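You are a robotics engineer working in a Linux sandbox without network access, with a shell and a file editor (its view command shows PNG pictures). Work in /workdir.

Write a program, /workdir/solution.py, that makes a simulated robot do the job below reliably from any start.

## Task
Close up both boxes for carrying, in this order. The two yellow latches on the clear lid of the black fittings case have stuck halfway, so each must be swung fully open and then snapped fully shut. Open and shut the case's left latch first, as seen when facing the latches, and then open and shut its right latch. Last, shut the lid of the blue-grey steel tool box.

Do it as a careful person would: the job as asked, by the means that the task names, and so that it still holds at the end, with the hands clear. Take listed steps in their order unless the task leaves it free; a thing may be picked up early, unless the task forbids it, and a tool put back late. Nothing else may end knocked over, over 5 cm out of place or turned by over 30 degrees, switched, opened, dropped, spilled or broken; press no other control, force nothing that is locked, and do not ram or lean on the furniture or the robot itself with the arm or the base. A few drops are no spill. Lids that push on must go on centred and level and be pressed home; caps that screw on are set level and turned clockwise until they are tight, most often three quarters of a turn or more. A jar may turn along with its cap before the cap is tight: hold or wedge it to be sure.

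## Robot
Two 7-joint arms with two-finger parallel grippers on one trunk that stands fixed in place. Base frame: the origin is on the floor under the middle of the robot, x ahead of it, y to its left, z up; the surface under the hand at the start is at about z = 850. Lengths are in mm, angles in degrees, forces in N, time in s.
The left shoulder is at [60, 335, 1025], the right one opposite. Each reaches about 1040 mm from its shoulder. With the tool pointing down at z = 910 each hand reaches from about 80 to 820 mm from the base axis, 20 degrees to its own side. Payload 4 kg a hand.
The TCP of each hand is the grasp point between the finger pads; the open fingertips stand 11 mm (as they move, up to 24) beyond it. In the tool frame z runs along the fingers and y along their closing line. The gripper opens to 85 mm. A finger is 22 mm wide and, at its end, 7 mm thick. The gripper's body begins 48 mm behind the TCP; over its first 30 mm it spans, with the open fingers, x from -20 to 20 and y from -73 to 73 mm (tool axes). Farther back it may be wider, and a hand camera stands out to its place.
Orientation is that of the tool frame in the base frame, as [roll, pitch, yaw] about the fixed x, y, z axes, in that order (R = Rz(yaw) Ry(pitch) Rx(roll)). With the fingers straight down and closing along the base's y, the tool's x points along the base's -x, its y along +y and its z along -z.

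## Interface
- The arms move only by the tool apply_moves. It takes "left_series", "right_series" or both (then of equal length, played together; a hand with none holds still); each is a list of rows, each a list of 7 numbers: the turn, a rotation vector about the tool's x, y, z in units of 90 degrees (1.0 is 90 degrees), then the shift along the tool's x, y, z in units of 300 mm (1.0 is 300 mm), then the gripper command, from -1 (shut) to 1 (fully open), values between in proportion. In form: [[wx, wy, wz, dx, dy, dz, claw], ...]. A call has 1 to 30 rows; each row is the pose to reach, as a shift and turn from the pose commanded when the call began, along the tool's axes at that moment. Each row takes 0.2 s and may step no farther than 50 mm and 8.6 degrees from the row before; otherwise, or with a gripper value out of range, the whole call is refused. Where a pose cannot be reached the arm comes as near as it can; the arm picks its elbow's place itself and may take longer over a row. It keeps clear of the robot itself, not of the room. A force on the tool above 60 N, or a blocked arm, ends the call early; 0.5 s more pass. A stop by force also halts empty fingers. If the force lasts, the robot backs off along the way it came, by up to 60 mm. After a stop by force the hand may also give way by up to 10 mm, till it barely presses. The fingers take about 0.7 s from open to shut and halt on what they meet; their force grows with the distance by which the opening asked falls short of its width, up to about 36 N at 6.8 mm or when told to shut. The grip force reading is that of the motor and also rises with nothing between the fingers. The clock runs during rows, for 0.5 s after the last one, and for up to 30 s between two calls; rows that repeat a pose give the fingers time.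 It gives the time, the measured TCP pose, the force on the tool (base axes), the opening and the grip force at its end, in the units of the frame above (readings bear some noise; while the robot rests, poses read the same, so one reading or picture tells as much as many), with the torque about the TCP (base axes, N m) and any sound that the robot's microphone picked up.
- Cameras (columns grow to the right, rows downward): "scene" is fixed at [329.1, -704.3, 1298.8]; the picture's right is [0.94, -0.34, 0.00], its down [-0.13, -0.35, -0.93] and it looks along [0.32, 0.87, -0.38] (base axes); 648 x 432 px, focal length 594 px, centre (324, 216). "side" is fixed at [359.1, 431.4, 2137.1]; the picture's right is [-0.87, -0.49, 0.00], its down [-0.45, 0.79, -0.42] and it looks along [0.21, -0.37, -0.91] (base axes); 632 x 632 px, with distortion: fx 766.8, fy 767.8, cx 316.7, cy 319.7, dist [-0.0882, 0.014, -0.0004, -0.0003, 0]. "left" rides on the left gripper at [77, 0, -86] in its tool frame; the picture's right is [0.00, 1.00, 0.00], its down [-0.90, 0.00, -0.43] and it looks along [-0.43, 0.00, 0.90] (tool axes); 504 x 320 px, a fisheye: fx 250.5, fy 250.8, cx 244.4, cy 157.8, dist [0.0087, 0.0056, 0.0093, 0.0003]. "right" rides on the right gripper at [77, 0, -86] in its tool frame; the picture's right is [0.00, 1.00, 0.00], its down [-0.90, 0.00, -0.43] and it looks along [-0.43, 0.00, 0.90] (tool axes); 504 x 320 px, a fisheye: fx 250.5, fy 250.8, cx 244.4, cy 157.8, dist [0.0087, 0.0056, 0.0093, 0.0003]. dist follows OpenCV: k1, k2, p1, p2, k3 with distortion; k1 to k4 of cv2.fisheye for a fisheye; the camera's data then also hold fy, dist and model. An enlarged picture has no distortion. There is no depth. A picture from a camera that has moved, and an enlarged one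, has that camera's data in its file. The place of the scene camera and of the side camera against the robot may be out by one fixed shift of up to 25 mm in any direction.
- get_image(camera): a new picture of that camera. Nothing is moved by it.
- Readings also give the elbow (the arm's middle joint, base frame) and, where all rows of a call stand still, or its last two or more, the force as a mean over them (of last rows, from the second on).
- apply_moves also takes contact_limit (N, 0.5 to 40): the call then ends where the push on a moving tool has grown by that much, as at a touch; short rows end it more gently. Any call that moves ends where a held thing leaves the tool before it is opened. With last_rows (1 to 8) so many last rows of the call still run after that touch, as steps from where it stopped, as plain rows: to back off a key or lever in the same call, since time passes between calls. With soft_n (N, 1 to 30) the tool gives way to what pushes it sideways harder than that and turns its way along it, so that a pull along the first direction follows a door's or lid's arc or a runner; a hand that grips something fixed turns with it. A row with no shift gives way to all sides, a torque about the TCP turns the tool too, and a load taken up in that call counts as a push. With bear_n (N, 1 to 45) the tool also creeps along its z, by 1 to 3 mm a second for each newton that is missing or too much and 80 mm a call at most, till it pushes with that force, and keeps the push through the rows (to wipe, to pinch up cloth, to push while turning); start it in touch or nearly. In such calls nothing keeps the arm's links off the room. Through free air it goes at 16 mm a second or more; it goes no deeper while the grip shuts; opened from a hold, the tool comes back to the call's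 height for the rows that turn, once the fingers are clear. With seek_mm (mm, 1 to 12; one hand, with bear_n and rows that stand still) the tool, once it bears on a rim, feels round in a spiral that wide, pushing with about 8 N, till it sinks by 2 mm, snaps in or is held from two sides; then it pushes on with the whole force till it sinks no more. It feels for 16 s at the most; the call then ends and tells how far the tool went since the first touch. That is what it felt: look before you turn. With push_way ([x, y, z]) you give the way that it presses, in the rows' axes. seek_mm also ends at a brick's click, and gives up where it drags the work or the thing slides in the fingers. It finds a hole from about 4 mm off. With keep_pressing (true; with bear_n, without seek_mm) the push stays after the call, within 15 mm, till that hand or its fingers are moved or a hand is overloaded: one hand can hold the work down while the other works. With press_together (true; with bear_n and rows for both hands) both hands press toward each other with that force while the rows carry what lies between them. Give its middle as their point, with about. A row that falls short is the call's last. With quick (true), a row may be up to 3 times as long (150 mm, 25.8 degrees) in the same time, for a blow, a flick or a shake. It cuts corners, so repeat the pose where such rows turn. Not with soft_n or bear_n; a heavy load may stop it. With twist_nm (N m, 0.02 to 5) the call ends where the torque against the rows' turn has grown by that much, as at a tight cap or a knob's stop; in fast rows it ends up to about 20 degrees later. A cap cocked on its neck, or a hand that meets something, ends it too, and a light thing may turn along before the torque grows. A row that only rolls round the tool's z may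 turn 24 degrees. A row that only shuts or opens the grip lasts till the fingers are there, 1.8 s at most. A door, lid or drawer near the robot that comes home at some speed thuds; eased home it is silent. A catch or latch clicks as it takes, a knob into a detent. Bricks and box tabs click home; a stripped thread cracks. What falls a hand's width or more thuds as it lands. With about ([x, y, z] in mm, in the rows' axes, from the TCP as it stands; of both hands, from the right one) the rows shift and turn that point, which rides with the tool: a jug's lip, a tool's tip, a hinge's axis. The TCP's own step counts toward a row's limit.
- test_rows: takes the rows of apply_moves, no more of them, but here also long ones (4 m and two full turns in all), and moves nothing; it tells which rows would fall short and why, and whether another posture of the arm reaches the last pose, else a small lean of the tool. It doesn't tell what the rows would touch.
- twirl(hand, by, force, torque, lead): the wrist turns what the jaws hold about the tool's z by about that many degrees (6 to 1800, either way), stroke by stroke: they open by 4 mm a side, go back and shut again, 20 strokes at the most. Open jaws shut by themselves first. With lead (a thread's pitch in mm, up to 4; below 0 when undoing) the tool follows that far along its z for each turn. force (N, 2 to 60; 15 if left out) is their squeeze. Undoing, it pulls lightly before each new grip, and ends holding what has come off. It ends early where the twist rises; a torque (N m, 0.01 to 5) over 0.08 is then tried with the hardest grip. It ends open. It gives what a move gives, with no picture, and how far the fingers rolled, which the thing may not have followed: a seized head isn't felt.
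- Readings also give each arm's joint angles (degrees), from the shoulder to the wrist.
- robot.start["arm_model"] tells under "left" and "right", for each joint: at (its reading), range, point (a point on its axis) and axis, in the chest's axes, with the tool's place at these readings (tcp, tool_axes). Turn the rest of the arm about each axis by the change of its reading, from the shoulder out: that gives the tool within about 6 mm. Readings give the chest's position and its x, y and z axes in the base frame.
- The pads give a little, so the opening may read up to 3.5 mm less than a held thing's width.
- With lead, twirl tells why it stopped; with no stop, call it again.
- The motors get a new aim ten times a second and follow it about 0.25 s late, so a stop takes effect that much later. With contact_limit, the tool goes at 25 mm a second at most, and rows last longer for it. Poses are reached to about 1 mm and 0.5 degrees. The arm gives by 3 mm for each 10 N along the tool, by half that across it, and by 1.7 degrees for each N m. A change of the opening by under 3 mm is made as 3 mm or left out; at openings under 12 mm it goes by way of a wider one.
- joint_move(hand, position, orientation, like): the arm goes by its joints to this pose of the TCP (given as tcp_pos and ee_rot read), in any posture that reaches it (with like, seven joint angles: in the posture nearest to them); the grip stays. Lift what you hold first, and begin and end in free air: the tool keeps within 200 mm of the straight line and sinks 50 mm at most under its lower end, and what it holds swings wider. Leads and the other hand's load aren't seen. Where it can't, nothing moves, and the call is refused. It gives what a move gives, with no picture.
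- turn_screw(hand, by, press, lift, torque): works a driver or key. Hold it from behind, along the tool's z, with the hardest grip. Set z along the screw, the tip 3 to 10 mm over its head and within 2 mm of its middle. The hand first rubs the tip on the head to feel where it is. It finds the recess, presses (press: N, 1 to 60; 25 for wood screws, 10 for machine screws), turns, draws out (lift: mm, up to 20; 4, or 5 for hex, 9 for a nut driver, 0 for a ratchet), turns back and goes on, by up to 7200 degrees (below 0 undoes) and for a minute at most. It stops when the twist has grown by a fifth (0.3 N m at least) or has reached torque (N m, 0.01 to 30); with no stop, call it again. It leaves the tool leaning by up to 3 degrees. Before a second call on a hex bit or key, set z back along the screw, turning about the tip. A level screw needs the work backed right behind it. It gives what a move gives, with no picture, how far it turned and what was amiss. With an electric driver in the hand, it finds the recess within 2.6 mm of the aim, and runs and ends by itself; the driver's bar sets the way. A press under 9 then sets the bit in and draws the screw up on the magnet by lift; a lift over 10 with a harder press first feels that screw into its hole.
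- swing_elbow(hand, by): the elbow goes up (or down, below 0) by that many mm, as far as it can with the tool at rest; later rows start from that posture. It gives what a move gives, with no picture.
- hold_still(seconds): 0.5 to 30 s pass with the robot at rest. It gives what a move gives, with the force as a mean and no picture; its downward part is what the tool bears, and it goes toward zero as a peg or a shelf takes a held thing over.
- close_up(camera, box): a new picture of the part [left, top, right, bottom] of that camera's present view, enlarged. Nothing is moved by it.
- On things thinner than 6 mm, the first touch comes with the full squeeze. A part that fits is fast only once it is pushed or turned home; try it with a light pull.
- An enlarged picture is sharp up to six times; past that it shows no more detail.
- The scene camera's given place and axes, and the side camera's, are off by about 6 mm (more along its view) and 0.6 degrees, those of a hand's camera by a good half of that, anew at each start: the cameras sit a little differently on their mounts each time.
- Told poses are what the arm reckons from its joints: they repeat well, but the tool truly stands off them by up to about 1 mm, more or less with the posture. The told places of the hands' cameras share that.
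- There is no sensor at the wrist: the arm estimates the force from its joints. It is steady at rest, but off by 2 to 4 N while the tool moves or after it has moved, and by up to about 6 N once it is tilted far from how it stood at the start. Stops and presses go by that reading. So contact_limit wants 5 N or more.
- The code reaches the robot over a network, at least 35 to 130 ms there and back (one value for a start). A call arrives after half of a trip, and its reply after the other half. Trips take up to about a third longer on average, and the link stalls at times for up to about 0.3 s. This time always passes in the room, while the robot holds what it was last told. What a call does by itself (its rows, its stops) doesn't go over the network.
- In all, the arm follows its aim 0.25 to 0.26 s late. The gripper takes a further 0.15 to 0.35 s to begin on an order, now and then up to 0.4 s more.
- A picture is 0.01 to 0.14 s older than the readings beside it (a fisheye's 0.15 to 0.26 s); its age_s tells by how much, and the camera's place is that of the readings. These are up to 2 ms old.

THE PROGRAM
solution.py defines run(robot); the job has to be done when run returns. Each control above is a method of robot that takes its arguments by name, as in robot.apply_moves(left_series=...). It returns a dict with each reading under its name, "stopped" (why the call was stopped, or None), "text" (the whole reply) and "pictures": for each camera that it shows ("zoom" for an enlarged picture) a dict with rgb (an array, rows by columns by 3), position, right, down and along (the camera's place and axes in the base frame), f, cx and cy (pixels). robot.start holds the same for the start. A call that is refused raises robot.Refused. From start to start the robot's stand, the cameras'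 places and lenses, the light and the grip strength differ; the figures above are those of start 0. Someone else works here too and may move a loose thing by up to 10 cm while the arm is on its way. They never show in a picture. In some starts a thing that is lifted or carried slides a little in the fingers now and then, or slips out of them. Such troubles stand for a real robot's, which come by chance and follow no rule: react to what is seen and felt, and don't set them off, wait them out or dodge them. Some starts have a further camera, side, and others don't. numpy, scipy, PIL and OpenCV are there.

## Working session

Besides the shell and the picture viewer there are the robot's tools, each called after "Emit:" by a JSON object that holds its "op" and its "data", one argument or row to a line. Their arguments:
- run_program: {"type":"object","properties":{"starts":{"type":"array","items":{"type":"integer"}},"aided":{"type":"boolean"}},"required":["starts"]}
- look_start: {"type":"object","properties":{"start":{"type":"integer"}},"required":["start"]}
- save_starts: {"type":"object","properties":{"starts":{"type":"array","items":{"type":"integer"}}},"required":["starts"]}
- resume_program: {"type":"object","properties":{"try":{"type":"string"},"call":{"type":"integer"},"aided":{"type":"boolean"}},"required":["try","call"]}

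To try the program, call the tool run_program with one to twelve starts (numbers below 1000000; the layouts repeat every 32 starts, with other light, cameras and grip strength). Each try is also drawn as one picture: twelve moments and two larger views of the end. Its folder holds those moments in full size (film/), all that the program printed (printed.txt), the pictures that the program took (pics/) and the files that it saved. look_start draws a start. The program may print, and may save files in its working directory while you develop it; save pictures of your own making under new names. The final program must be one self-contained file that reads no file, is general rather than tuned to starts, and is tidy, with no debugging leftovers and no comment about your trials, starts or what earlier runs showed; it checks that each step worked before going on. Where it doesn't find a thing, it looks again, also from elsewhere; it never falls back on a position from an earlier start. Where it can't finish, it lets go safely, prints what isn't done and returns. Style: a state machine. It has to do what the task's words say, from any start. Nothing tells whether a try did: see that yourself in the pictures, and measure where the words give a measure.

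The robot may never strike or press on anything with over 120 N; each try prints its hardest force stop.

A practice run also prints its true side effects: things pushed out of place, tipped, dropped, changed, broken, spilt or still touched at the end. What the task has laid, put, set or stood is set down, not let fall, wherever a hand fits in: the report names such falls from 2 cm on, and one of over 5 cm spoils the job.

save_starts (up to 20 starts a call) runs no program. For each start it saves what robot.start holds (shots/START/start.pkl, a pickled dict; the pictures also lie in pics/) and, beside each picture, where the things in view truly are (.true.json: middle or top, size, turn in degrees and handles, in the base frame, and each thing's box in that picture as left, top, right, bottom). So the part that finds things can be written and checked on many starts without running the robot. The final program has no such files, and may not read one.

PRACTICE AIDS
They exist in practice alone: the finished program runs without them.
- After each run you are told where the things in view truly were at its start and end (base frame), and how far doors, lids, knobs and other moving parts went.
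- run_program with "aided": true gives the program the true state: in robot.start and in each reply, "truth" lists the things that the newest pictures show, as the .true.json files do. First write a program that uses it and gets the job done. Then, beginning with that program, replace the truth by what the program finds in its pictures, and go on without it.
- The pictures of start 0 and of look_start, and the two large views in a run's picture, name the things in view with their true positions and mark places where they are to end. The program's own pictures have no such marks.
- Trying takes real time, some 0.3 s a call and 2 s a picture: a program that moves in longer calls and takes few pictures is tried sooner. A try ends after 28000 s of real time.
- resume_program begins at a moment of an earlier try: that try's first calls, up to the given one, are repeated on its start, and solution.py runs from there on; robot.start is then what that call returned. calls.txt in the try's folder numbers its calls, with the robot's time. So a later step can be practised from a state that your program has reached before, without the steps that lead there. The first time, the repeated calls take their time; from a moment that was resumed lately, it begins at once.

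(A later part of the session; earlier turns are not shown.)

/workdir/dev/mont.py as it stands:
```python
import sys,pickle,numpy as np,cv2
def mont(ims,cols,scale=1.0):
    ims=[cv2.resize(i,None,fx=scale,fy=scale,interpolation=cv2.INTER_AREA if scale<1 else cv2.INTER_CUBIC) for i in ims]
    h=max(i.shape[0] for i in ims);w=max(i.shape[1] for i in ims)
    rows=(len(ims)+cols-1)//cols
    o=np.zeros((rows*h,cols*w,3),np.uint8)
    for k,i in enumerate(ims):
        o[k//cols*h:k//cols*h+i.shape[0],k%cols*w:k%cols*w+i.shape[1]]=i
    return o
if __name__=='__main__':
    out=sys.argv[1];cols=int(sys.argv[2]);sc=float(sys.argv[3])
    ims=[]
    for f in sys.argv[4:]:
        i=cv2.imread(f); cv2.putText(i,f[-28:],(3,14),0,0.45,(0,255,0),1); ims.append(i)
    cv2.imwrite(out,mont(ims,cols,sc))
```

View /workdir/dev/m1.png

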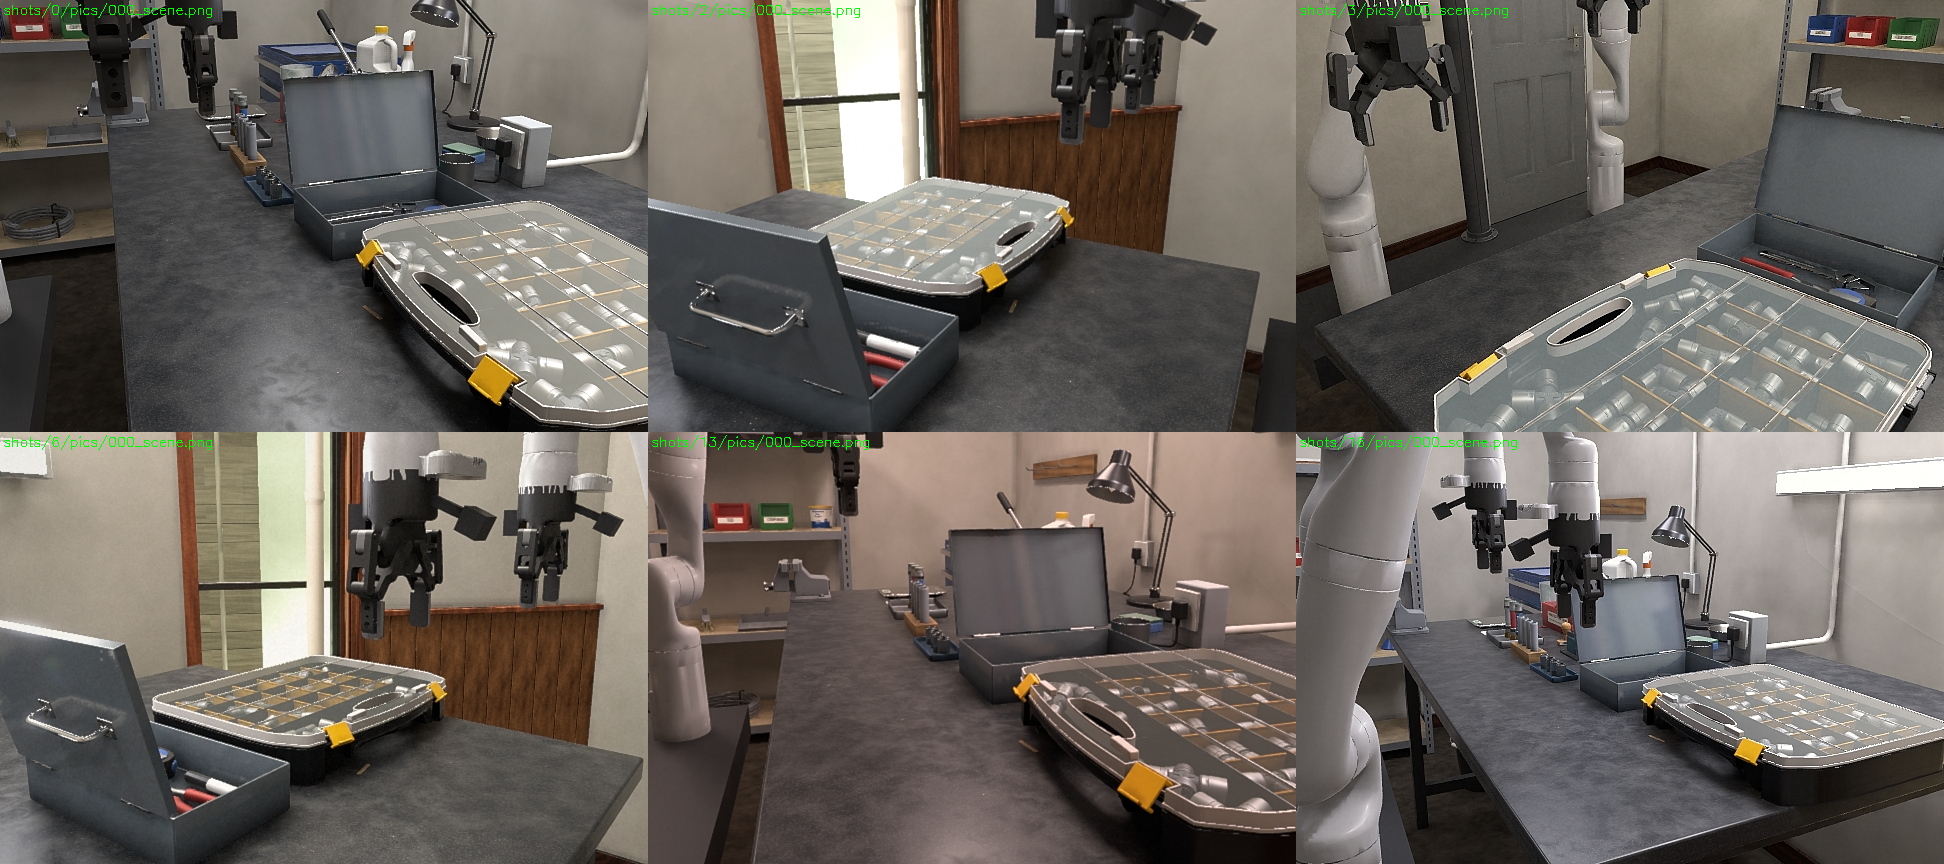

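View /workdir/dev/m2.png

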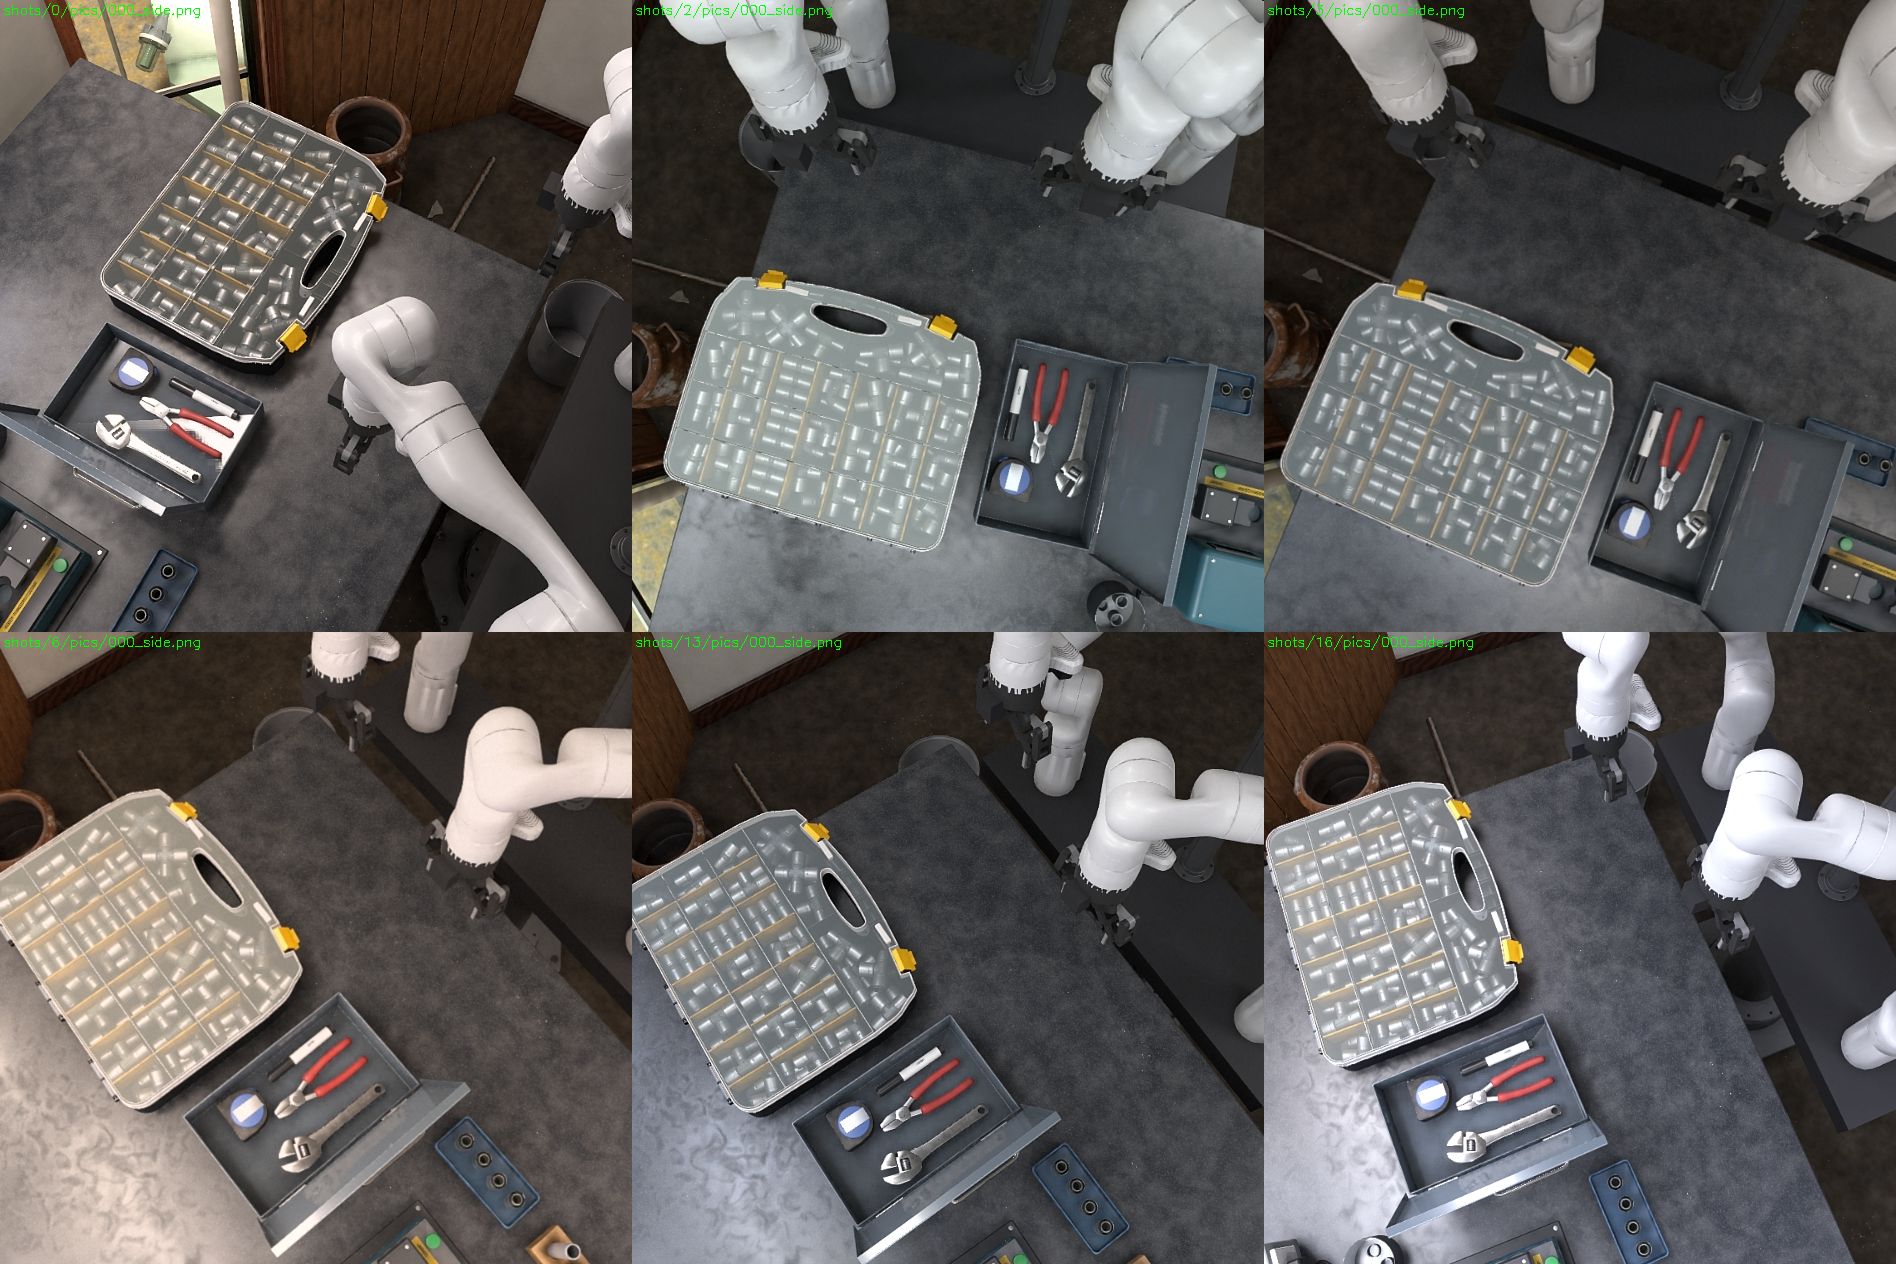

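```bash
cd /workdir; cat > dev/lib.py <<'E'
import numpy as np, cv2, pickle, time
from scipy.spatial.transform import Rotation as Rot
np.set_printoptions(precision=2, suppress=True, linewidth=160)
def unit(v):
    v=np.asarray(v,float); return v/np.linalg.norm(v)
def frame(z,x):
    z=unit(z); x=np.asarray(x,float); x=unit(x-z*(x@z)); return np.column_stack([x,np.cross(z,x),z])
def aim(heading,dip,roll=0):
    h,d=np.radians([heading,dip])
    z=[np.cos(h)*np.cos(d),np.sin(h)*np.cos(d),-np.sin(d)]
    x=[np.cos(h)*np.sin(d),np.sin(h)*np.sin(d),np.cos(d)]
    return frame(z,x)@Rot.from_euler('z',roll,degrees=True).as_matrix()
def rpy(R): return Rot.from_matrix(R).as_euler('xyz',degrees=True).tolist()
class Bot:
    def __init__(s,robot):
        s.r=robot; s.last=robot.start; s.grip={'left':1.,'right':1.}; s.n=0
        for h in s.grip: s.grip[h]=float(np.clip(s.last[h+'_width']/42.5-1,-1,1))
    def pose(s,h):
        return np.array(s.last[h+'_tcp_pos'],float),Rot.from_euler('xyz',s.last[h+'_ee_rot'],degrees=True).as_matrix()
    def show(s,h,tag=''):
        l=s.last
        print(tag,'t',l['t'],h,l[h+'_tcp_pos'],l[h+'_ee_rot'],'F',l[h+'_force'],'T',l[h+'_wrist_torque'],'w',l[h+'_width'],'q',l[h+'_joint angles'],'stop',l['stopped'], {k:v for k,v in l.items() if 'sound' in k or 'heard' in k})
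    def path(s,h,poses,grip=None,step=35,turn=7,hold=0,**kw):
        if grip is not None: s.grip[h]=grip
        p,R=s.pose(h); seq=[]
        for q,Q in poses:
            q=np.asarray(q,float); w=Rot.from_matrix(R.T@Q).as_rotvec()
            n=max(1,int(np.ceil(max(np.linalg.norm(q-p)/step,np.degrees(np.linalg.norm(w))/turn))))
            for k in range(1,n+1): seq.append((p+(q-p)*k/n,R@Rot.from_rotvec(w*k/n).as_matrix()))
            p,R=q,Q
        seq+=[seq[-1]]*hold
        for i in range(0,len(seq),30):
            p,R=s.pose(h)
            rows=[[*(Rot.from_matrix(R.T@Q).as_rotvec()/(np.pi/2)),*(R.T@(q-p)/300),s.grip[h]] for q,Q in seq[i:i+30]]
            rows=[[float(v) for v in r] for r in rows]
            s.last=s.r.apply_moves(**{h+'_series':rows},**kw)
            if s.last['stopped']: break
        return s.last
    def go(s,h,p,R,**kw): return s.path(h,[(p,R)],**kw)
    def jm(s,h,p,R,like=None):
        kw={} if like is None else {'like':list(like)}
        s.last=s.r.joint_move(hand=h,position=[float(v) for v in p],orientation=rpy(R),**kw); return s.last
    def pic(s,cam,name=None):
        o=s.r.get_image(camera=cam); P=o['pictures'][cam]
        if name: s.save(P,name)
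        return P
    def zoom(s,cam,box,name=None):
        o=s.r.close_up(camera=cam,box=[int(v) for v in box]); P=o['pictures']['zoom']
        if name: s.save(P,name)
        return P
    def save(s,P,name):
        pickle.dump(P,open(name+'.pkl','wb')); cv2.imwrite(name+'.png',P['rgb'][...,::-1])
def project(P,X):
    d=np.atleast_2d(X)-P['position']
    c=np.stack([d@P['right'],d@P['down'],d@P['along']],1)
    f,fy=P['f'],P.get('fy',P['f'])
    if P.get('model')=='fisheye':
        r=np.hypot(c[:,0],c[:,1])+1e-9; t=np.arctan2(r,c[:,2]); k=P['dist']
        td=t*(1+k[0]*t**2+k[1]*t**4+k[2]*t**6+k[3]*t**8)
        x,y=c[:,0]/r*td,c[:,1]/r*td
    else:
        x,y=c[:,0]/c[:,2],c[:,1]/c[:,2]
        if 'dist' in P:
            k1,k2,p1,p2,k3=P['dist']; r2=x*x+y*y; g=1+k1*r2+k2*r2**2+k3*r2**3
            x,y=x*g+2*p1*x*y+p2*(r2+2*x*x),y*g+p1*(r2+2*y*y)+2*p2*x*y
    return np.stack([P['cx']+f*x,P['cy']+fy*y],1)
def handcam(b,h):
    P=dict(b.r.start['pictures'][h]) if h in b.r.start.get('pictures',{}) else dict(f=250.5,cx=244.4,cy=157.8,fy=250.8,dist=[0.0087,0.0056,0.0093,0.0003],model='fisheye')
    p,R=b.pose(h)
    P.update(position=p+R@[77,0,-86],right=R@[0,1,0],down=R@[-.9025,0,-.4307],along=R@[-.4307,0,.9025]); return P
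def zoom_at(b,h,X,half,name):
    P=handcam(b,h); u=project(P,X)[0]; r=half/np.linalg.norm(np.array(X)-P['position'])*P['f']
    return b.zoom(h,[max(0,u[0]-r),max(0,u[1]-r),min(504,u[0]+r),min(320,u[1]+r)],name)
def truth(o,name):
    for t in o.get('truth',[]):
        if t['name']==name: return t
E
cat > dev/e1.py <<'E'
def run(robot):
    b=Bot(robot)
    L=np.array([638,4,919.]); Rr=np.array([636,-300,919.])
    print(robot.start.keys())
    h='right'
    b.go(h,[400,-150,1150],aim(0,90,180-0.01)); b.show(h)
    print(b.last['text']); print(b.last.keys(), b.last.get('pictures',{}).keys())
    b.jm(h,[480,-150,1080],aim(0,50)); b.show(h)
    b.pic(h,'a0')
    b.go(h,[560,0,960],aim(0,35),grip=1); b.show(h)
    zoom_at(b,h,L,45,'a1')
    b.go(h,[580,-90,925],aim(65,20)); b.show(h)
    zoom_at(b,h,L,45,'a2')
    b.pic(h,'a3')
    b.go(h,[560,-120,1000],aim(30,40)); b.show(h)
    b.go(h,[625,-300,1000],aim(0,100)); b.show(h)
    zoom_at(b,h,Rr,45,'a4')
    b.zoom('scene',[450,340,540,420],'a5')
    b.zoom('scene',[335,220,415,290],'a6')
E
cat dev/lib.py dev/e1.py > solution.py
```

```text
(no output)
```

Emit:
{"op": "run_program", "data": {
  "starts": [0],
  "aided": true
}}

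```text
start 0: the program ran to its end; ended at 21 s after 13 calls; force stops 0; side effects: none; picture: runs/004_start0/film.png
truly, at the start (base frame, mm): left case latch middle [638.0, 4.0, 919.0], turned to 40.0 degrees (shut 0.0, open 80.0); right case latch middle [636.0, -300.0, 919.0], turned to 40.0 degrees (shut 0.0, open 80.0); tool box lid middle [774.0, 360.0, 1018.0], turned to 105.0 degrees (shut 0.0, open 105.0); 22x18x22 mm reducing tee middle [708.0, 50.0, 889.0], turned -169.0 degrees; 22x15x22 mm reducing tee middle [689.0, -18.0, 893.0], turned -128.0 degrees; cardboard strip middle [624.0, -42.0, 851.0], turned -77.0 degrees; 22 mm equal tee middle [697.0, 13.0, 871.0], turned -88.0 degrees; pliers middle [736.0, 207.0, 862.0], turned 2.0 degrees; marker pen middle [730.0, 159.0, 863.0], turned 2.0 degrees; 22x15x18 mm reducing tee middle [731.0, -12.0, 878.0], turned -90.0 degrees; 15x18x22 mm reducing tee middle [697.0, -41.0, 866.0], turned 96.0 degrees; stop end middle [616.0, 433.0, 873.0], turned 30.0 degrees; 18 mm equal elbow middle [781.0, 60.0, 881.0], turned -1.0 degrees; 22x15x22 mm reducing tee middle [717.0, -86.0, 884.0], turned -69.0 degrees; steel tool box middle [780.0, 229.0, 883.0], turned -88.0 degrees; 15 mm equal elbow middle [781.0, 48.0, 862.0], turned -19.0 degrees
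truly, at the end (base frame, mm): left case latch middle [638.0, 4.0, 919.0], turned to 40.0 degrees (shut 0.0, open 80.0); right case latch middle [636.0, -300.0, 919.0], turned to 40.0 degrees (shut 0.0, open 80.0); tool box lid middle [774.0, 360.0, 1018.0], turned to 105.0 degrees (shut 0.0, open 105.0); 22 mm equal cross middle [703.0, -339.0, 889.0], turned -74.0 degrees; 22x18 mm reducing cross middle [707.0, -259.0, 891.0], turned -126.0 degrees; 22x18 mm reducing cross middle [703.0, -269.0, 868.0], turned -52.0 degrees; 22x18 mm reducing cross middle [709.0, -340.0, 865.0], turned -43.0 degrees; 18x22x22 mm reducing tee middle [719.0, -198.0, 865.0], turned -103.0 degrees; 22 mm straight coupling middle [764.0, -220.0, 885.0], turned -90.0 degrees; 22x22x15 mm reducing tee middle [794.0, -291.0, 891.0], turned 179.0 degrees; case divider middle [792.0, -326.0, 880.0], turned -90.0 degrees; case divider middle [792.0, -255.0, 880.0], turned -90.0 degrees; 22 mm equal tee middle [791.0, -299.0, 869.0], turned -180.0 degrees; 22x15 mm pipe reducer middle [800.0, -369.0, 886.0], turned -170.0 degrees; 22 mm straight coupling middle [790.0, -219.0, 882.0], turned -90.0 degrees; 22x15 mm pipe reducer middle [786.0, -371.0, 865.0], turned 179.0 degrees
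truly, parts that move: left case latch turns from 0 (shut) to 80 (open) degrees: 40 at the start, 40 to 40 on the way, 40 at the end; right case latch turns from 0 (shut) to 80 (open) degrees: 40 at the start, 40 to 40 on the way, 40 at the end; tool box lid turns from 0 (shut) to 105 (open) degrees: 105 at the start, 105 to 105 on the way, 105 at the end
t_wrist_torque', 'left_width', 'left_gripper_force', 'left_joint angles', 'left_elbow', 'right_tcp_pos', 'right_ee_rot', 'right_force', 'right_wrist_torque', 'right_width', 'right_gripper_force', 'right_joint angles', 'right_elbow', 'chest position', 'chest axes', 'truth', 'pictures', 'arm_model'])
 t 1.5 right [400.5, -149.8, 1149.5] [-180.0, -0.1, 180.0] F [0.1, -0.1, 0.7] T [0.22, -0.09, 0.09] w 85.3 q [55.2, 10.3, 34.9, 77.5, -5.9, 94.0, 159.0] stop None {}
t: 1.5
left_tcp_pos: [435.6, 147.6, 1125.7]
left_ee_rot: [180.0, 0.1, -180.0]
left_force: [0.8, 1.0, 0.4]
left_wrist_torque: [-0.13, 0.1, 0.01]
left_width: 85.3
left_gripper_force: 0.1
left_joint angles: [5.2, 16.5, -29.3, 74.6, 8.0, 90.9, 146.6]
left_elbow: [175.9, 326.0, 1429.2]
right_tcp_pos: [400.5, -149.8, 1149.5]
right_ee_rot: [-180.0, -0.1, 180.0]
right_force: [0.1, -0.1, 0.7]
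right_wrist_torque: [0.22, -0.09, 0.09]
right_width: 85.3
right_gripper_force: 0.0
right_joint angles: [55.2, 10.3, 34.9, 77.5, -5.9, 94.0, 159.0]
right_elbow: [110.9, -268.9, 1438.0]
right joints allow a turn about the tool's z of: [360.0, -20.0]
chest position: [0.1, 0.1, 1024.5]
chest axes: [[1.0, 0.0, 0.0], [0.0, 1.0, 0.0], [0.0, 0.0, 1.0]]
dict_keys(['stopped', 'text', 't', 'left_tcp_pos', 'left_ee_rot', 'left_force', 'left_wrist_torque', 'left_width', 'left_gripper_force', 'left_joint angles', 'left_elbow', 'right_tcp_pos', 'right_ee_rot', 'right_force', 'right_wrist_torque', 'right_width', 'right_gripper_force', 'right_joint angles', 'right_elbow', "right joints allow a turn about the tool's z of", 'chest position', 'chest axes', 'truth', 'pictures']) dict_keys([])
 t 10.4 right [479.8, -149.5, 1080.3] [-179.9, -40.1, 0.1] F [-0.1, -0.5, 0.8] T [0.07, -0.18, -0.21] w 85.3 q [-67.1, -25.3, -76.8, 113.0, -24.5, 34.6, -1.7] stop None {}
 t 12.9 right [560.7, -1.2, 959.2] [179.8, -54.9, -0.2] F [-0.4, -0.1, 1.4] T [0.07, -0.15, -0.01] w 85.3 q [-88.9, -48.1, -114.2, 109.2, -28.4, 5.0, -24.8] stop None {}
 t 15.8 right [577.7, -88.5, 927.7] [179.5, -70.1, 65.8] F [-6.7, -0.5, 1.6] T [0.15, -0.34, -0.41] w 85.5 q [-160.1, -50.0, -141.0, 115.6, 72.1, -91.4, -28.8] stop None {}
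 t 17.9 right [562.2, -121.9, 997.6] [-179.6, -50.1, 29.7] F [-1.8, 0.4, -0.5] T [0.16, -0.38, -0.27] w 85.3 q [-116.4, -26.7, -112.4, 123.2, 76.3, -40.8, -73.3] stop None {}
 t 20.7 right [624.7, -299.1, 1001.2] [179.5, 10.3, -0.3] F [-1.0, 1.2, 1.4] T [0.03, -0.28, 0.01] w 85.3 q [-159.5, -57.0, -110.4, 43.2, 131.0, -110.8, -158.7] stop None {}
```

```bash
cd /workdir; ls runs/004_start0 runs/004_start0/*/; cat runs/004_start0/calls.txt; python3 -c "
import cv2,glob
for f in sorted(glob.glob('runs/004_start0/a*.png')): print(f,cv2.imread(f).shape)"; python3 dev/mont.py dev/m1.png 3 0.8 runs/004_start0/a{1,2,4,5,6,0}.png
```

```text
runs/004_start0:
a0.pkl
a0.png
a1.pkl
a1.png
a2.pkl
a2.png
a3.pkl
a3.png
a4.pkl
a4.png
a5.pkl
a5.png
a6.pkl
a6.png
calls.txt
film
film.png
pics
printed.txt
solution.py

runs/004_start0/film/:
00_0s.png
01_0s.png
02_10s.png
03_10s.png
04_10s.png
05_16s.png
06_16s.png
07_21s.png
08_21s.png
09_21s.png
10_21s.png
11_21s.png

runs/004_start0/pics/:
000_left.json
000_left.png
000_right.json
000_right.png
000_scene.json
000_scene.png
000_side.json
000_side.png
004_right.json
004_right.png
006_zoom.json
006_zoom.png
009_zoom.json
009_zoom.png
010_right.json
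010_right.png
013_zoom.json
013_zoom.png
014_zoom.json
014_zoom.png
016_zoom.json
016_zoom.png
1 1.5 s apply_moves
2 10.4 s joint_move
3 10.4 s get_image
4 12.9 s apply_moves
5 13.0 s close_up
6 15.8 s apply_moves
7 15.8 s close_up
8 15.9 s get_image
9 17.9 s apply_moves
10 20.7 s apply_moves
11 20.7 s close_up
12 20.8 s close_up
13 20.9 s close_up
runs/004_start0/a0.png (320, 504, 3)
runs/004_start0/a1.png (504, 504, 3)
runs/004_start0/a2.png (504, 504, 3)
runs/004_start0/a3.png (320, 504, 3)
runs/004_start0/a4.png (504, 504, 3)
runs/004_start0/a5.png (432, 648, 3)
runs/004_start0/a6.png (432, 648, 3)
```

View /workdir/dev/m1.png

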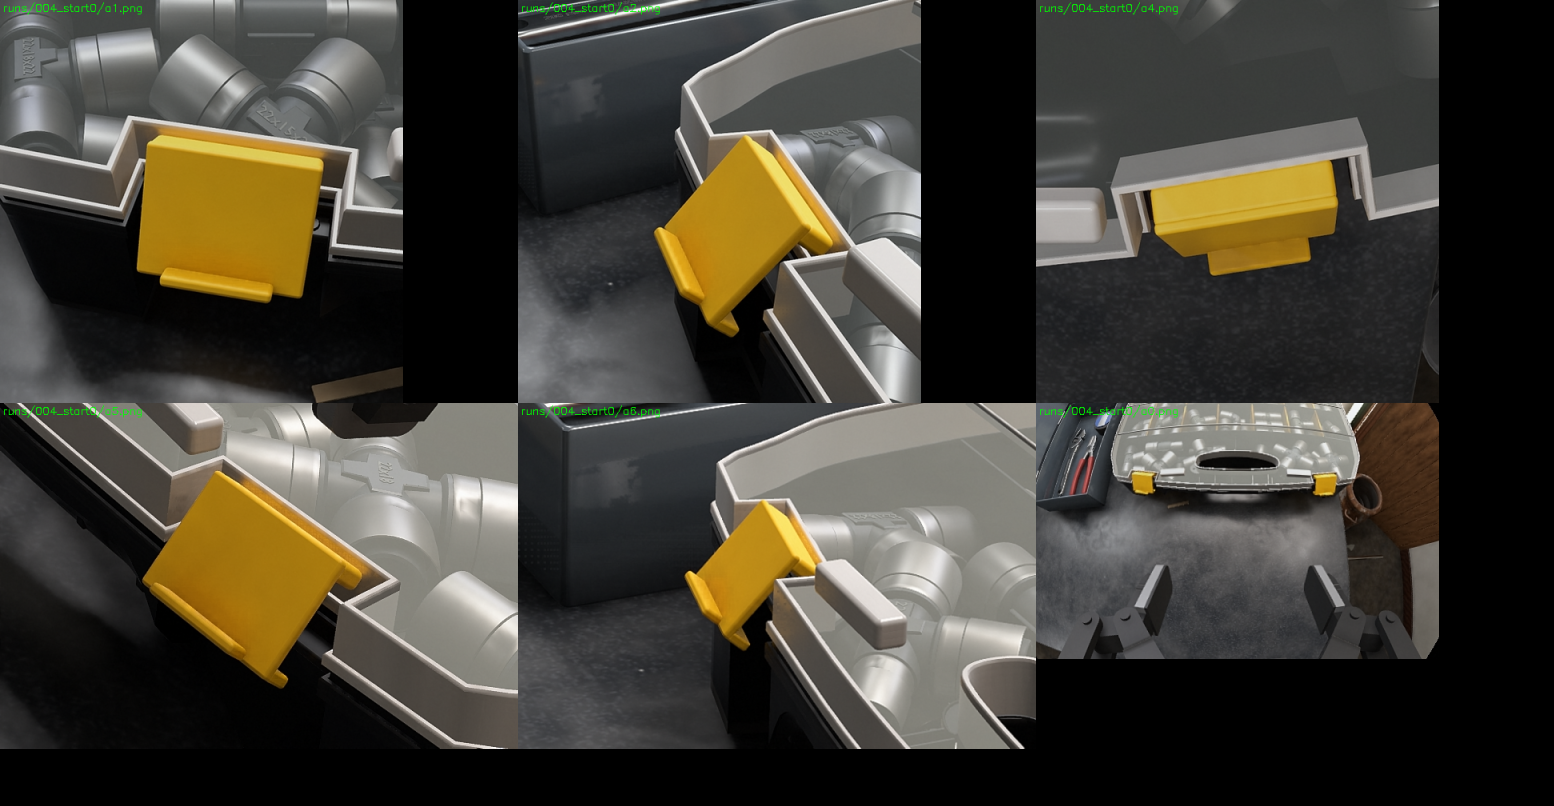

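```bash
cd /workdir; cat > dev/fit0.py <<'E'
import sys; sys.path.insert(0,'dev')
from lib import *
from mont import mont
from scipy.optimize import least_squares
import itertools
def yellow(rgb):
    f=cv2.GaussianBlur(rgb,(0,0),1).astype(float); r,g,b=f[...,0],f[...,1],f[...,2]
    return ((np.minimum(r,g*1.3)-b)>0.55*r)&(r>70)&(g>0.5*r)
def contour(P):
    m=yellow(P['rgb']).astype(np.uint8); m=cv2.morphologyEx(m,cv2.MORPH_OPEN,np.ones((5,5),np.uint8))
    cs,_=cv2.findContours(m,cv2.RETR_EXTERNAL,cv2.CHAIN_APPROX_NONE); return max(cs,key=cv2.contourArea)[::5,0].astype(float)
def boxes(s):
    w,n1,t,z0,z1,nf,tf,nh,th,nl,wl,zl0,zl1=s
    B=[((n1-t,n1),(-w,w),(z0,z1)),((nf,n1),(-w,w),(z1-tf,z1)),((nh,n1),(-w,w),(z0,z0+th)),((n1-t,nl),(-wl,wl),(zl0,zl1))]
    return [np.array(list(itertools.product(*b))) for b in B]
def place(pts,piv,head,ang):
    h,a=np.radians([head,ang]); n=-np.array([np.cos(h),np.sin(h),0]); u=np.array([-np.sin(h),np.cos(h),0]); z=np.array([0,0,1.])
    N=n*np.cos(a)+z*np.sin(a); Z=z*np.cos(a)-n*np.sin(a)
    return piv+pts@np.array([N,u,Z])
def sd(C,polys):
    out=[]
    for q in polys:
        hq=q[cv2.convexHull(q.astype(np.float32),returnPoints=False)[:,0]]
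        e=np.roll(hq,-1,0)-hq; nn=np.stack([e[:,1],-e[:,0]],1); nn/=np.linalg.norm(nn,axis=1)[:,None]+1e-9
        out.append((C@nn.T-(hq*nn).sum(1)).max(1))
    return np.min(out,0)
V=[('a1',0),('a2',0),('a6',0),('a4',1),('a5',1)]
PV=[(np.array([650,2,925.]),-10.3),(np.array([648,-297,925.]),9.7)]
Ps=[pickle.load(open(f'runs/004_start0/{n}.pkl','rb')) for n,_ in V]; Cs=[contour(P) for P in Ps]
s0=np.array([20,7,3,-29,4,-3,3,1,3,12,13,-29,-26.])
def polys(x,i):
    piv,hd=PV[V[i][1]]
    return [project(Ps[i],place(b,piv+x[13+3*i:16+3*i],hd,40)) for b in boxes(x[:13])]
def res(x):
    r=[sd(Cs[i],polys(x,i))*np.linalg.norm(PV[V[i][1]][0]-Ps[i]['position'])/Ps[i]['f'] for i in range(len(V))]
    return np.concatenate(r+[x[13:]*0.15,(x[:13]-s0)*0.1])
x=np.r_[s0,np.zeros(15)]
for i in range(len(V)):
    c=np.concatenate(polys(x,i)).mean(0); d=(Cs[i].mean(0)-c)*np.linalg.norm(PV[V[i][1]][0]-Ps[i]['position'])/Ps[i]['f']
    x[13+3*i:16+3*i]=d[0]*Ps[i]['right']+d[1]*Ps[i]['down']
o=least_squares(res,x,loss='soft_l1',f_scale=0.4); print(dict(zip('w,n1,t,z0,z1,nf,tf,nh,th,nl,wl,zl0,zl1'.split(','),o.x[:13].round(1).tolist())),o.x[13:].reshape(-1,3),np.std(o.fun))
ims=[]
for i,P in enumerate(Ps):
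    im=P['rgb'][...,::-1].copy()
    for q in polys(o.x,i): cv2.polylines(im,[cv2.convexHull(q.astype(np.int32))],True,(255,0,0),1)
    ims.append(im)
cv2.imwrite('dev/m1.png',mont(ims,3,0.7))
print({k:v for k,v in Ps[0].items() if k!='rgb'})
E
python3 dev/fit0.py
```

```text
{'w': 20.0, 'n1': 6.8, 't': 1.6, 'z0': -27.8, 'z1': 5.6, 'nf': -3.2, 'tf': 6.0, 'nh': -0.6, 'th': 2.7, 'nl': 12.9, 'wl': 13.1, 'zl0': -27.8, 'zl1': -25.2} [[-5.13 -4.05 -1.1 ]
 [ 1.62 -3.65 -2.61]
 [20.99  1.24  3.86]
 [-5.19 -4.49 -0.61]
 [15.48 -7.85  8.14]] 0.6103768782461841
{'position': array([ 533.1,   -0.3, 1070.8]), 'right': array([-0., -1.,  0.]), 'down': array([-0.87,  0.  , -0.49]), 'along': array([ 0.49, -0.  , -0.87]), 'f': 976.9, 'cx': 287.9, 'cy': 340.2, 'age_s': 0.195}
```

View /workdir/dev/m1.png

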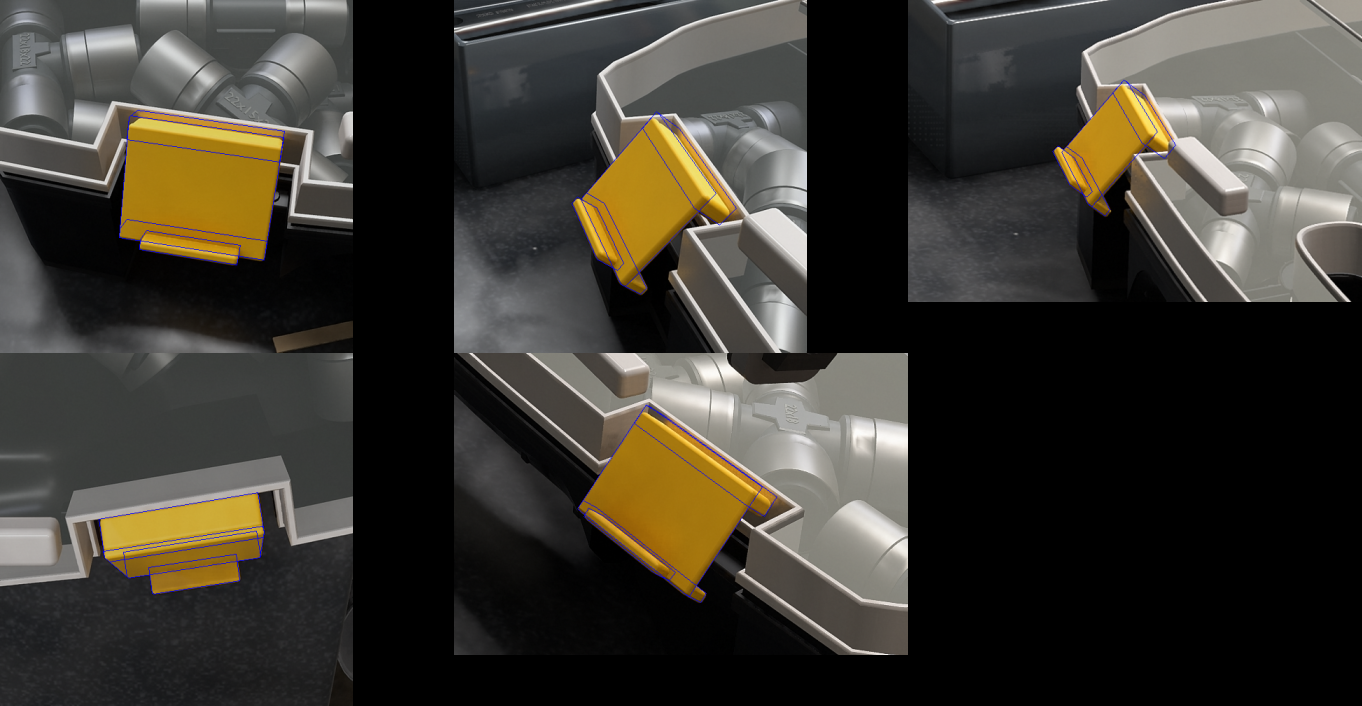

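```bash
cd /workdir; cat > dev/e2.py <<'E'
def swing(piv,axis,p,R,deg):
    Q=Rot.from_rotvec(unit(axis)*np.radians(deg)).as_matrix(); return piv+Q@(p-piv),Q@R
def ang(b,name):
    o=b.r.get_image(camera='side'); t=truth(o,name); return t and (t['now'],t['pivot'])
def run(robot):
    b=Bot(robot)
    h='left'
    b.jm(h,[520,400,1180],aim(0,50)); b.show(h)
    b.r.hold_still(seconds=0.5)
    b.pic(h,'b0')
    H=np.array([774,385,1008.])
    b.go(h,[640,470,1080],aim(-30,25)); b.show(h)
    zoom_at(b,h,H,110,'b1')
    b.go(h,[540,380,1000],aim(0,20)); b.show(h)
    zoom_at(b,h,[620,360,1000],130,'b2')
    b.go(h,[500,330,1100],aim(0,50)); b.show(h)
    h='right'
    piv=np.array([650,2,925.]); hd=-10.3; ax=np.array([0.179,0.984,0]); n=-np.array([0.984,-0.179,0]); z=np.array([0,0,1.])
    R=aim(hd,50); p=piv+n*31-z*6
    b.jm(h,p-R[:,2]*100,R); b.show(h)
    b.go(h,p-R[:,2]*30,R,grip=0.35,hold=3); b.show(h)
    b.go(h,p,R,step=5,contact_limit=8); b.show(h)
    b.zoom('scene',[315,200,435,280],'b3')
    b.go(h,p,R,grip=-1,hold=5); b.show(h); print(ang(b,'left case latch'))
    b.zoom('scene',[315,200,435,280],'b4')
    for d in range(5,51,5):
        b.go(h,*swing(piv,ax,p,R,d),hold=2); b.show(h,d); print(ang(b,'left case latch'))
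    b.zoom('scene',[315,200,435,280],'b5')
    q,Q=swing(piv,ax,p,R,50)
    b.go(h,q,Q,grip=0.4,hold=4)
    b.go(h,q-Q[:,2]*60,Q); print(ang(b,'left case latch'))
    b.zoom('scene',[315,200,435,280],'b6')
E
cat dev/lib.py dev/e2.py > solution.py
```

```text
(no output)
```

Emit:
{"op": "run_program", "data": {
  "starts": [0],
  "aided": true
}}

```text
start 0: the program ran to its end; ended at 47 s after 40 calls; force stops 0; side effects: none; picture: runs/005_start0/film.png
truly, at the start (base frame, mm): left case latch middle [638.0, 4.0, 919.0], turned to 40.0 degrees (shut 0.0, open 80.0); right case latch middle [636.0, -300.0, 919.0], turned to 40.0 degrees (shut 0.0, open 80.0); tool box lid middle [774.0, 360.0, 1018.0], turned to 105.0 degrees (shut 0.0, open 105.0); 22x18x22 mm reducing tee middle [708.0, 50.0, 889.0], turned -169.0 degrees; 22x15x22 mm reducing tee middle [689.0, -18.0, 893.0], turned -128.0 degrees; cardboard strip middle [624.0, -42.0, 851.0], turned -77.0 degrees; 22 mm equal tee middle [697.0, 13.0, 871.0], turned -88.0 degrees; pliers middle [736.0, 207.0, 862.0], turned 2.0 degrees; marker pen middle [730.0, 159.0, 863.0], turned 2.0 degrees; 22x15x18 mm reducing tee middle [731.0, -12.0, 878.0], turned -90.0 degrees; 15x18x22 mm reducing tee middle [697.0, -41.0, 866.0], turned 96.0 degrees; stop end middle [616.0, 433.0, 873.0], turned 30.0 degrees; 18 mm equal elbow middle [781.0, 60.0, 881.0], turned -1.0 degrees; 22x15x22 mm reducing tee middle [717.0, -86.0, 884.0], turned -69.0 degrees; steel tool box middle [780.0, 229.0, 883.0], turned -88.0 degrees; 15 mm equal elbow middle [781.0, 48.0, 862.0], turned -19.0 degrees
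truly, at the end (base frame, mm): left case latch middle [639.0, 4.0, 928.0], turned to 79.5 degrees (shut 0.0, open 80.0); right case latch middle [638.0, -300.0, 919.0], turned to 39.7 degrees (shut 0.0, open 80.0); tool box lid middle [774.0, 360.0, 1018.0], turned to 105.0 degrees (shut 0.0, open 105.0); 22x15x22 mm reducing tee middle [692.0, -19.0, 893.0], turned -128.0 degrees; 22 mm equal tee middle [699.0, 12.0, 871.0], turned -88.0 degrees; cardboard strip middle [624.0, -42.0, 851.0], turned -77.0 degrees; 22x18x22 mm reducing tee middle [710.0, 49.0, 888.0], turned -169.0 degrees; 18 mm straight coupling middle [692.0, 62.0, 863.0], turned -161.0 degrees; 15x18x22 mm reducing tee middle [700.0, -42.0, 866.0], turned 95.0 degrees; 22x15x18 mm reducing tee middle [733.0, -13.0, 878.0], turned -90.0 degrees; 22x15x22 mm reducing tee middle [719.0, -86.0, 884.0], turned -68.0 degrees; 15x22x15 mm reducing tee middle [723.0, -95.0, 864.0], turned -93.0 degrees; 18 mm equal elbow middle [782.0, 59.0, 881.0], turned -3.0 degrees; 18x22x18 mm reducing tee middle [797.0, -1.0, 892.0], turned -179.0 degrees; 15x22x18 mm reducing tee middle [795.0, -22.0, 875.0], turned 176.0 degrees; case divider middle [794.0, 26.0, 880.0], turned -90.0 degrees
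truly, parts that move: left case latch turns from 0 (shut) to 80 (open) degrees: 40 at the start, 35.4 to 79.5 on the way, 79.5 at the end; right case latch turns from 0 (shut) to 80 (open) degrees: 40 at the start, 39.7 to 40 on the way, 39.7 at the end; tool box lid turns from 0 (shut) to 105 (open) degrees: 105 at the start, 105 to 105 on the way, 105 at the end; crimp button slides from 0 (shut) to 3 (open) mm: -0 at the start, -0 to -0 on the way, -0 at the end; right crimper jaw slides from 0 (shut) to 15 (open) mm: 0 at the start, 0 to 0 on the way, 0 at the end; crimper power switch turns from 0 (shut) to 60 (open) degrees: 0 at the start, 0 to 0 on the way, 0 at the end; left crimper jaw slides from 0 (shut) to 15 (open) mm: 0 at the start, 0 to 0 on the way, 0 at the end
None {}
 t 28.2 right [617.8, 8.9, 921.9] [-179.9, -40.1, -10.7] F [-0.5, -0.1, 1.1] T [0.05, -0.04, -0.19] w 57.3 q [83.5, 62.1, 78.5, 88.7, -51.2, 41.3, -16.0] stop stopped in row 6 (right hand): the force on the tool changed by as much as was asked; the commanded pose now lies on the row's line, as far along as the tool got {}
 t 30.0 right [617.7, 8.9, 920.2] [-179.8, -40.4, -10.2] F [-3.5, 0.6, 3.8] T [0.57, -0.25, 0.24] w 39.6 q [83.6, 61.9, 78.0, 89.4, -51.5, 40.1, -15.2] stop None {}
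(35.4, [651.0, 2.0, 925.0])
5 t 31.4 right [618.8, 8.7, 921.9] [-180.0, -34.7, -10.0] F [-3.9, 5.2, 4.2] T [-0.45, 0.08, -0.79] w 40.0 q [79.7, 59.9, 76.5, 84.7, -49.8, 47.3, -15.1] stop None {}
(37.0, [651.0, 2.0, 925.0])
10 t 32.6 right [619.4, 8.4, 923.5] [-180.0, -30.3, -10.1] F [-0.6, 3.6, 0.5] T [0.39, -0.18, 0.44] w 40.0 q [76.4, 58.7, 75.1, 80.7, -48.8, 52.9, -15.3] stop None {}
(38.8, [651.0, 2.0, 925.0])
15 t 33.9 right [619.5, 8.4, 926.5] [-179.8, -24.8, -10.2] F [-0.4, 4.6, -0.7] T [0.35, -0.17, 0.48] w 40.0 q [72.0, 57.5, 73.0, 75.6, -48.0, 59.9, -15.4] stop None {}
(43.7, [651.0, 2.0, 925.0])
20 t 35.1 right [619.5, 8.1, 929.0] [-179.8, -19.8, -10.3] F [-1.2, 5.6, -0.3] T [0.45, -0.2, -0.02] w 40.0 q [67.6, 57.1, 70.9, 70.1, -47.4, 66.7, -16.2] stop None {}
(48.4, [651.0, 2.0, 926.0])
25 t 36.4 right [619.6, 6.7, 932.7] [-179.9, -15.1, -10.2] F [-3.0, 4.2, -0.7] T [0.82, -0.32, 0.17] w 40.0 q [63.3, 57.0, 68.8, 64.6, -47.3, 73.2, -16.8] stop None {}
(52.8, [651.0, 1.0, 926.0])
30 t 37.6 right [620.3, 6.5, 934.4] [180.0, -9.8, -10.3] F [-2.6, 3.0, -0.5] T [0.54, -0.04, 0.59] w 40.0 q [58.1, 57.7, 66.2, 57.5, -47.6, 80.6, -18.2] stop None {}
(58.0, [651.0, 1.0, 926.0])
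35 t 38.8 right [621.2, 6.1, 937.7] [179.9, -5.0, -10.4] F [-4.0, 2.5, -0.9] T [0.31, -0.04, 0.05] w 40.0 q [52.9, 58.9, 63.7, 49.8, -48.4, 87.9, -20.0] stop None {}
(62.7, [651.0, 1.0, 926.0])
40 t 40.1 right [622.8, 6.3, 940.7] [179.8, 0.0, -10.5] F [-5.4, 0.1, -1.4] T [0.39, -0.04, 0.15] w 40.0 q [47.1, 60.9, 60.9, 40.4, -49.9, 95.6, -22.9] stop None {}
(67.6, [651.0, 1.0, 927.0])
45 t 41.3 right [624.8, 6.3, 942.2] [179.8, 5.1, -10.6] F [-3.8, 2.2, -1.3] T [0.19, -0.11, -0.07] w 40.0 q [40.5, 63.9, 57.7, 28.4, -52.4, 103.8, -27.4] stop None {}
(72.8, [652.0, 1.0, 926.0])
50 t 42.9 right [626.6, 6.7, 944.9] [179.8, 9.7, -10.7] F [1.3, 4.6, -0.4] T [-0.13, 0.13, -0.17] w 40.0 q [29.7, 70.3, 53.2, 4.1, -58.3, 115.0, -39.3] stop None {}
(77.4, [652.0, 1.0, 926.0])
(79.5, [652.0, 1.0, 925.0])
```

```bash
cd /workdir; head -8 runs/005_start0/printed.txt; python3 dev/mont.py dev/m1.png 3 0.85 runs/005_start0/b{0,1,2,3,4,5}.png
```

```text
 t 6.9 left [520.3, 400.2, 1180.0] [-179.8, -39.9, -0.2] F [-1.0, 2.9, 2.0] T [-0.35, 0.18, -0.19] w 85.3 q [-35.4, -5.6, -17.7, 100.1, -17.1, 47.8, 24.5] stop None {}
 t 10.3 left [640.1, 469.8, 1080.3] [179.5, -65.1, -29.5] F [0.0, 4.1, -0.4] T [-0.42, 0.14, -0.43] w 85.3 q [-60.8, 30.3, -30.7, 99.9, -69.3, 46.4, 115.6] stop None {}
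 t 12.9 left [554.7, 392.5, 1011.0] [-179.1, -69.3, -5.0] F [0.2, 4.1, 1.0] T [-0.37, 0.24, -0.53] w 85.3 q [-30.2, 19.4, -10.0, 145.0, -152.5, 53.6, 175.8] stop None {}
 t 15.2 left [525.5, 358.9, 1059.2] [179.1, -53.4, -1.0] F [0.4, 4.1, 0.4] T [-0.51, 0.27, -0.49] w 85.3 q [-22.4, -2.6, -11.7, 132.5, -104.5, 11.0, 111.4] stop None {}
 t 24.5 right [556.0, 19.0, 995.4] [179.6, -39.7, -9.8] F [-0.1, -0.3, 2.7] T [0.15, 0.06, -0.18] w 85.3 q [93.6, 56.7, 87.7, 90.3, -44.1, 49.9, -19.4] stop None {}
 t 26.1 right [601.1, 10.7, 942.1] [-179.8, -40.1, -10.7] F [-0.2, -1.1, 1.4] T [0.22, -0.14, 0.02] w 57.3 q [86.2, 60.1, 80.5, 89.8, -48.8, 42.9, -17.3] stop None {}
 t 28.2 right [617.8, 8.9, 921.9] [-179.9, -40.1, -10.7] F [-0.5, -0.1, 1.1] T [0.05, -0.04, -0.19] w 57.3 q [83.5, 62.1, 78.5, 88.7, -51.2, 41.3, -16.0] stop stopped in row 6 (right hand): the force on the tool changed by as much as was asked; the commanded pose now lies on the row's line, as far along as the tool got {}
 t 30.0 right [617.7, 8.9, 920.2] [-179.8, -40.4, -10.2] F [-3.5, 0.6, 3.8] T [0.57, -0.25, 0.24] w 39.6 q [83.6, 61.9, 78.0, 89.4, -51.5, 40.1, -15.2] stop None {}
```

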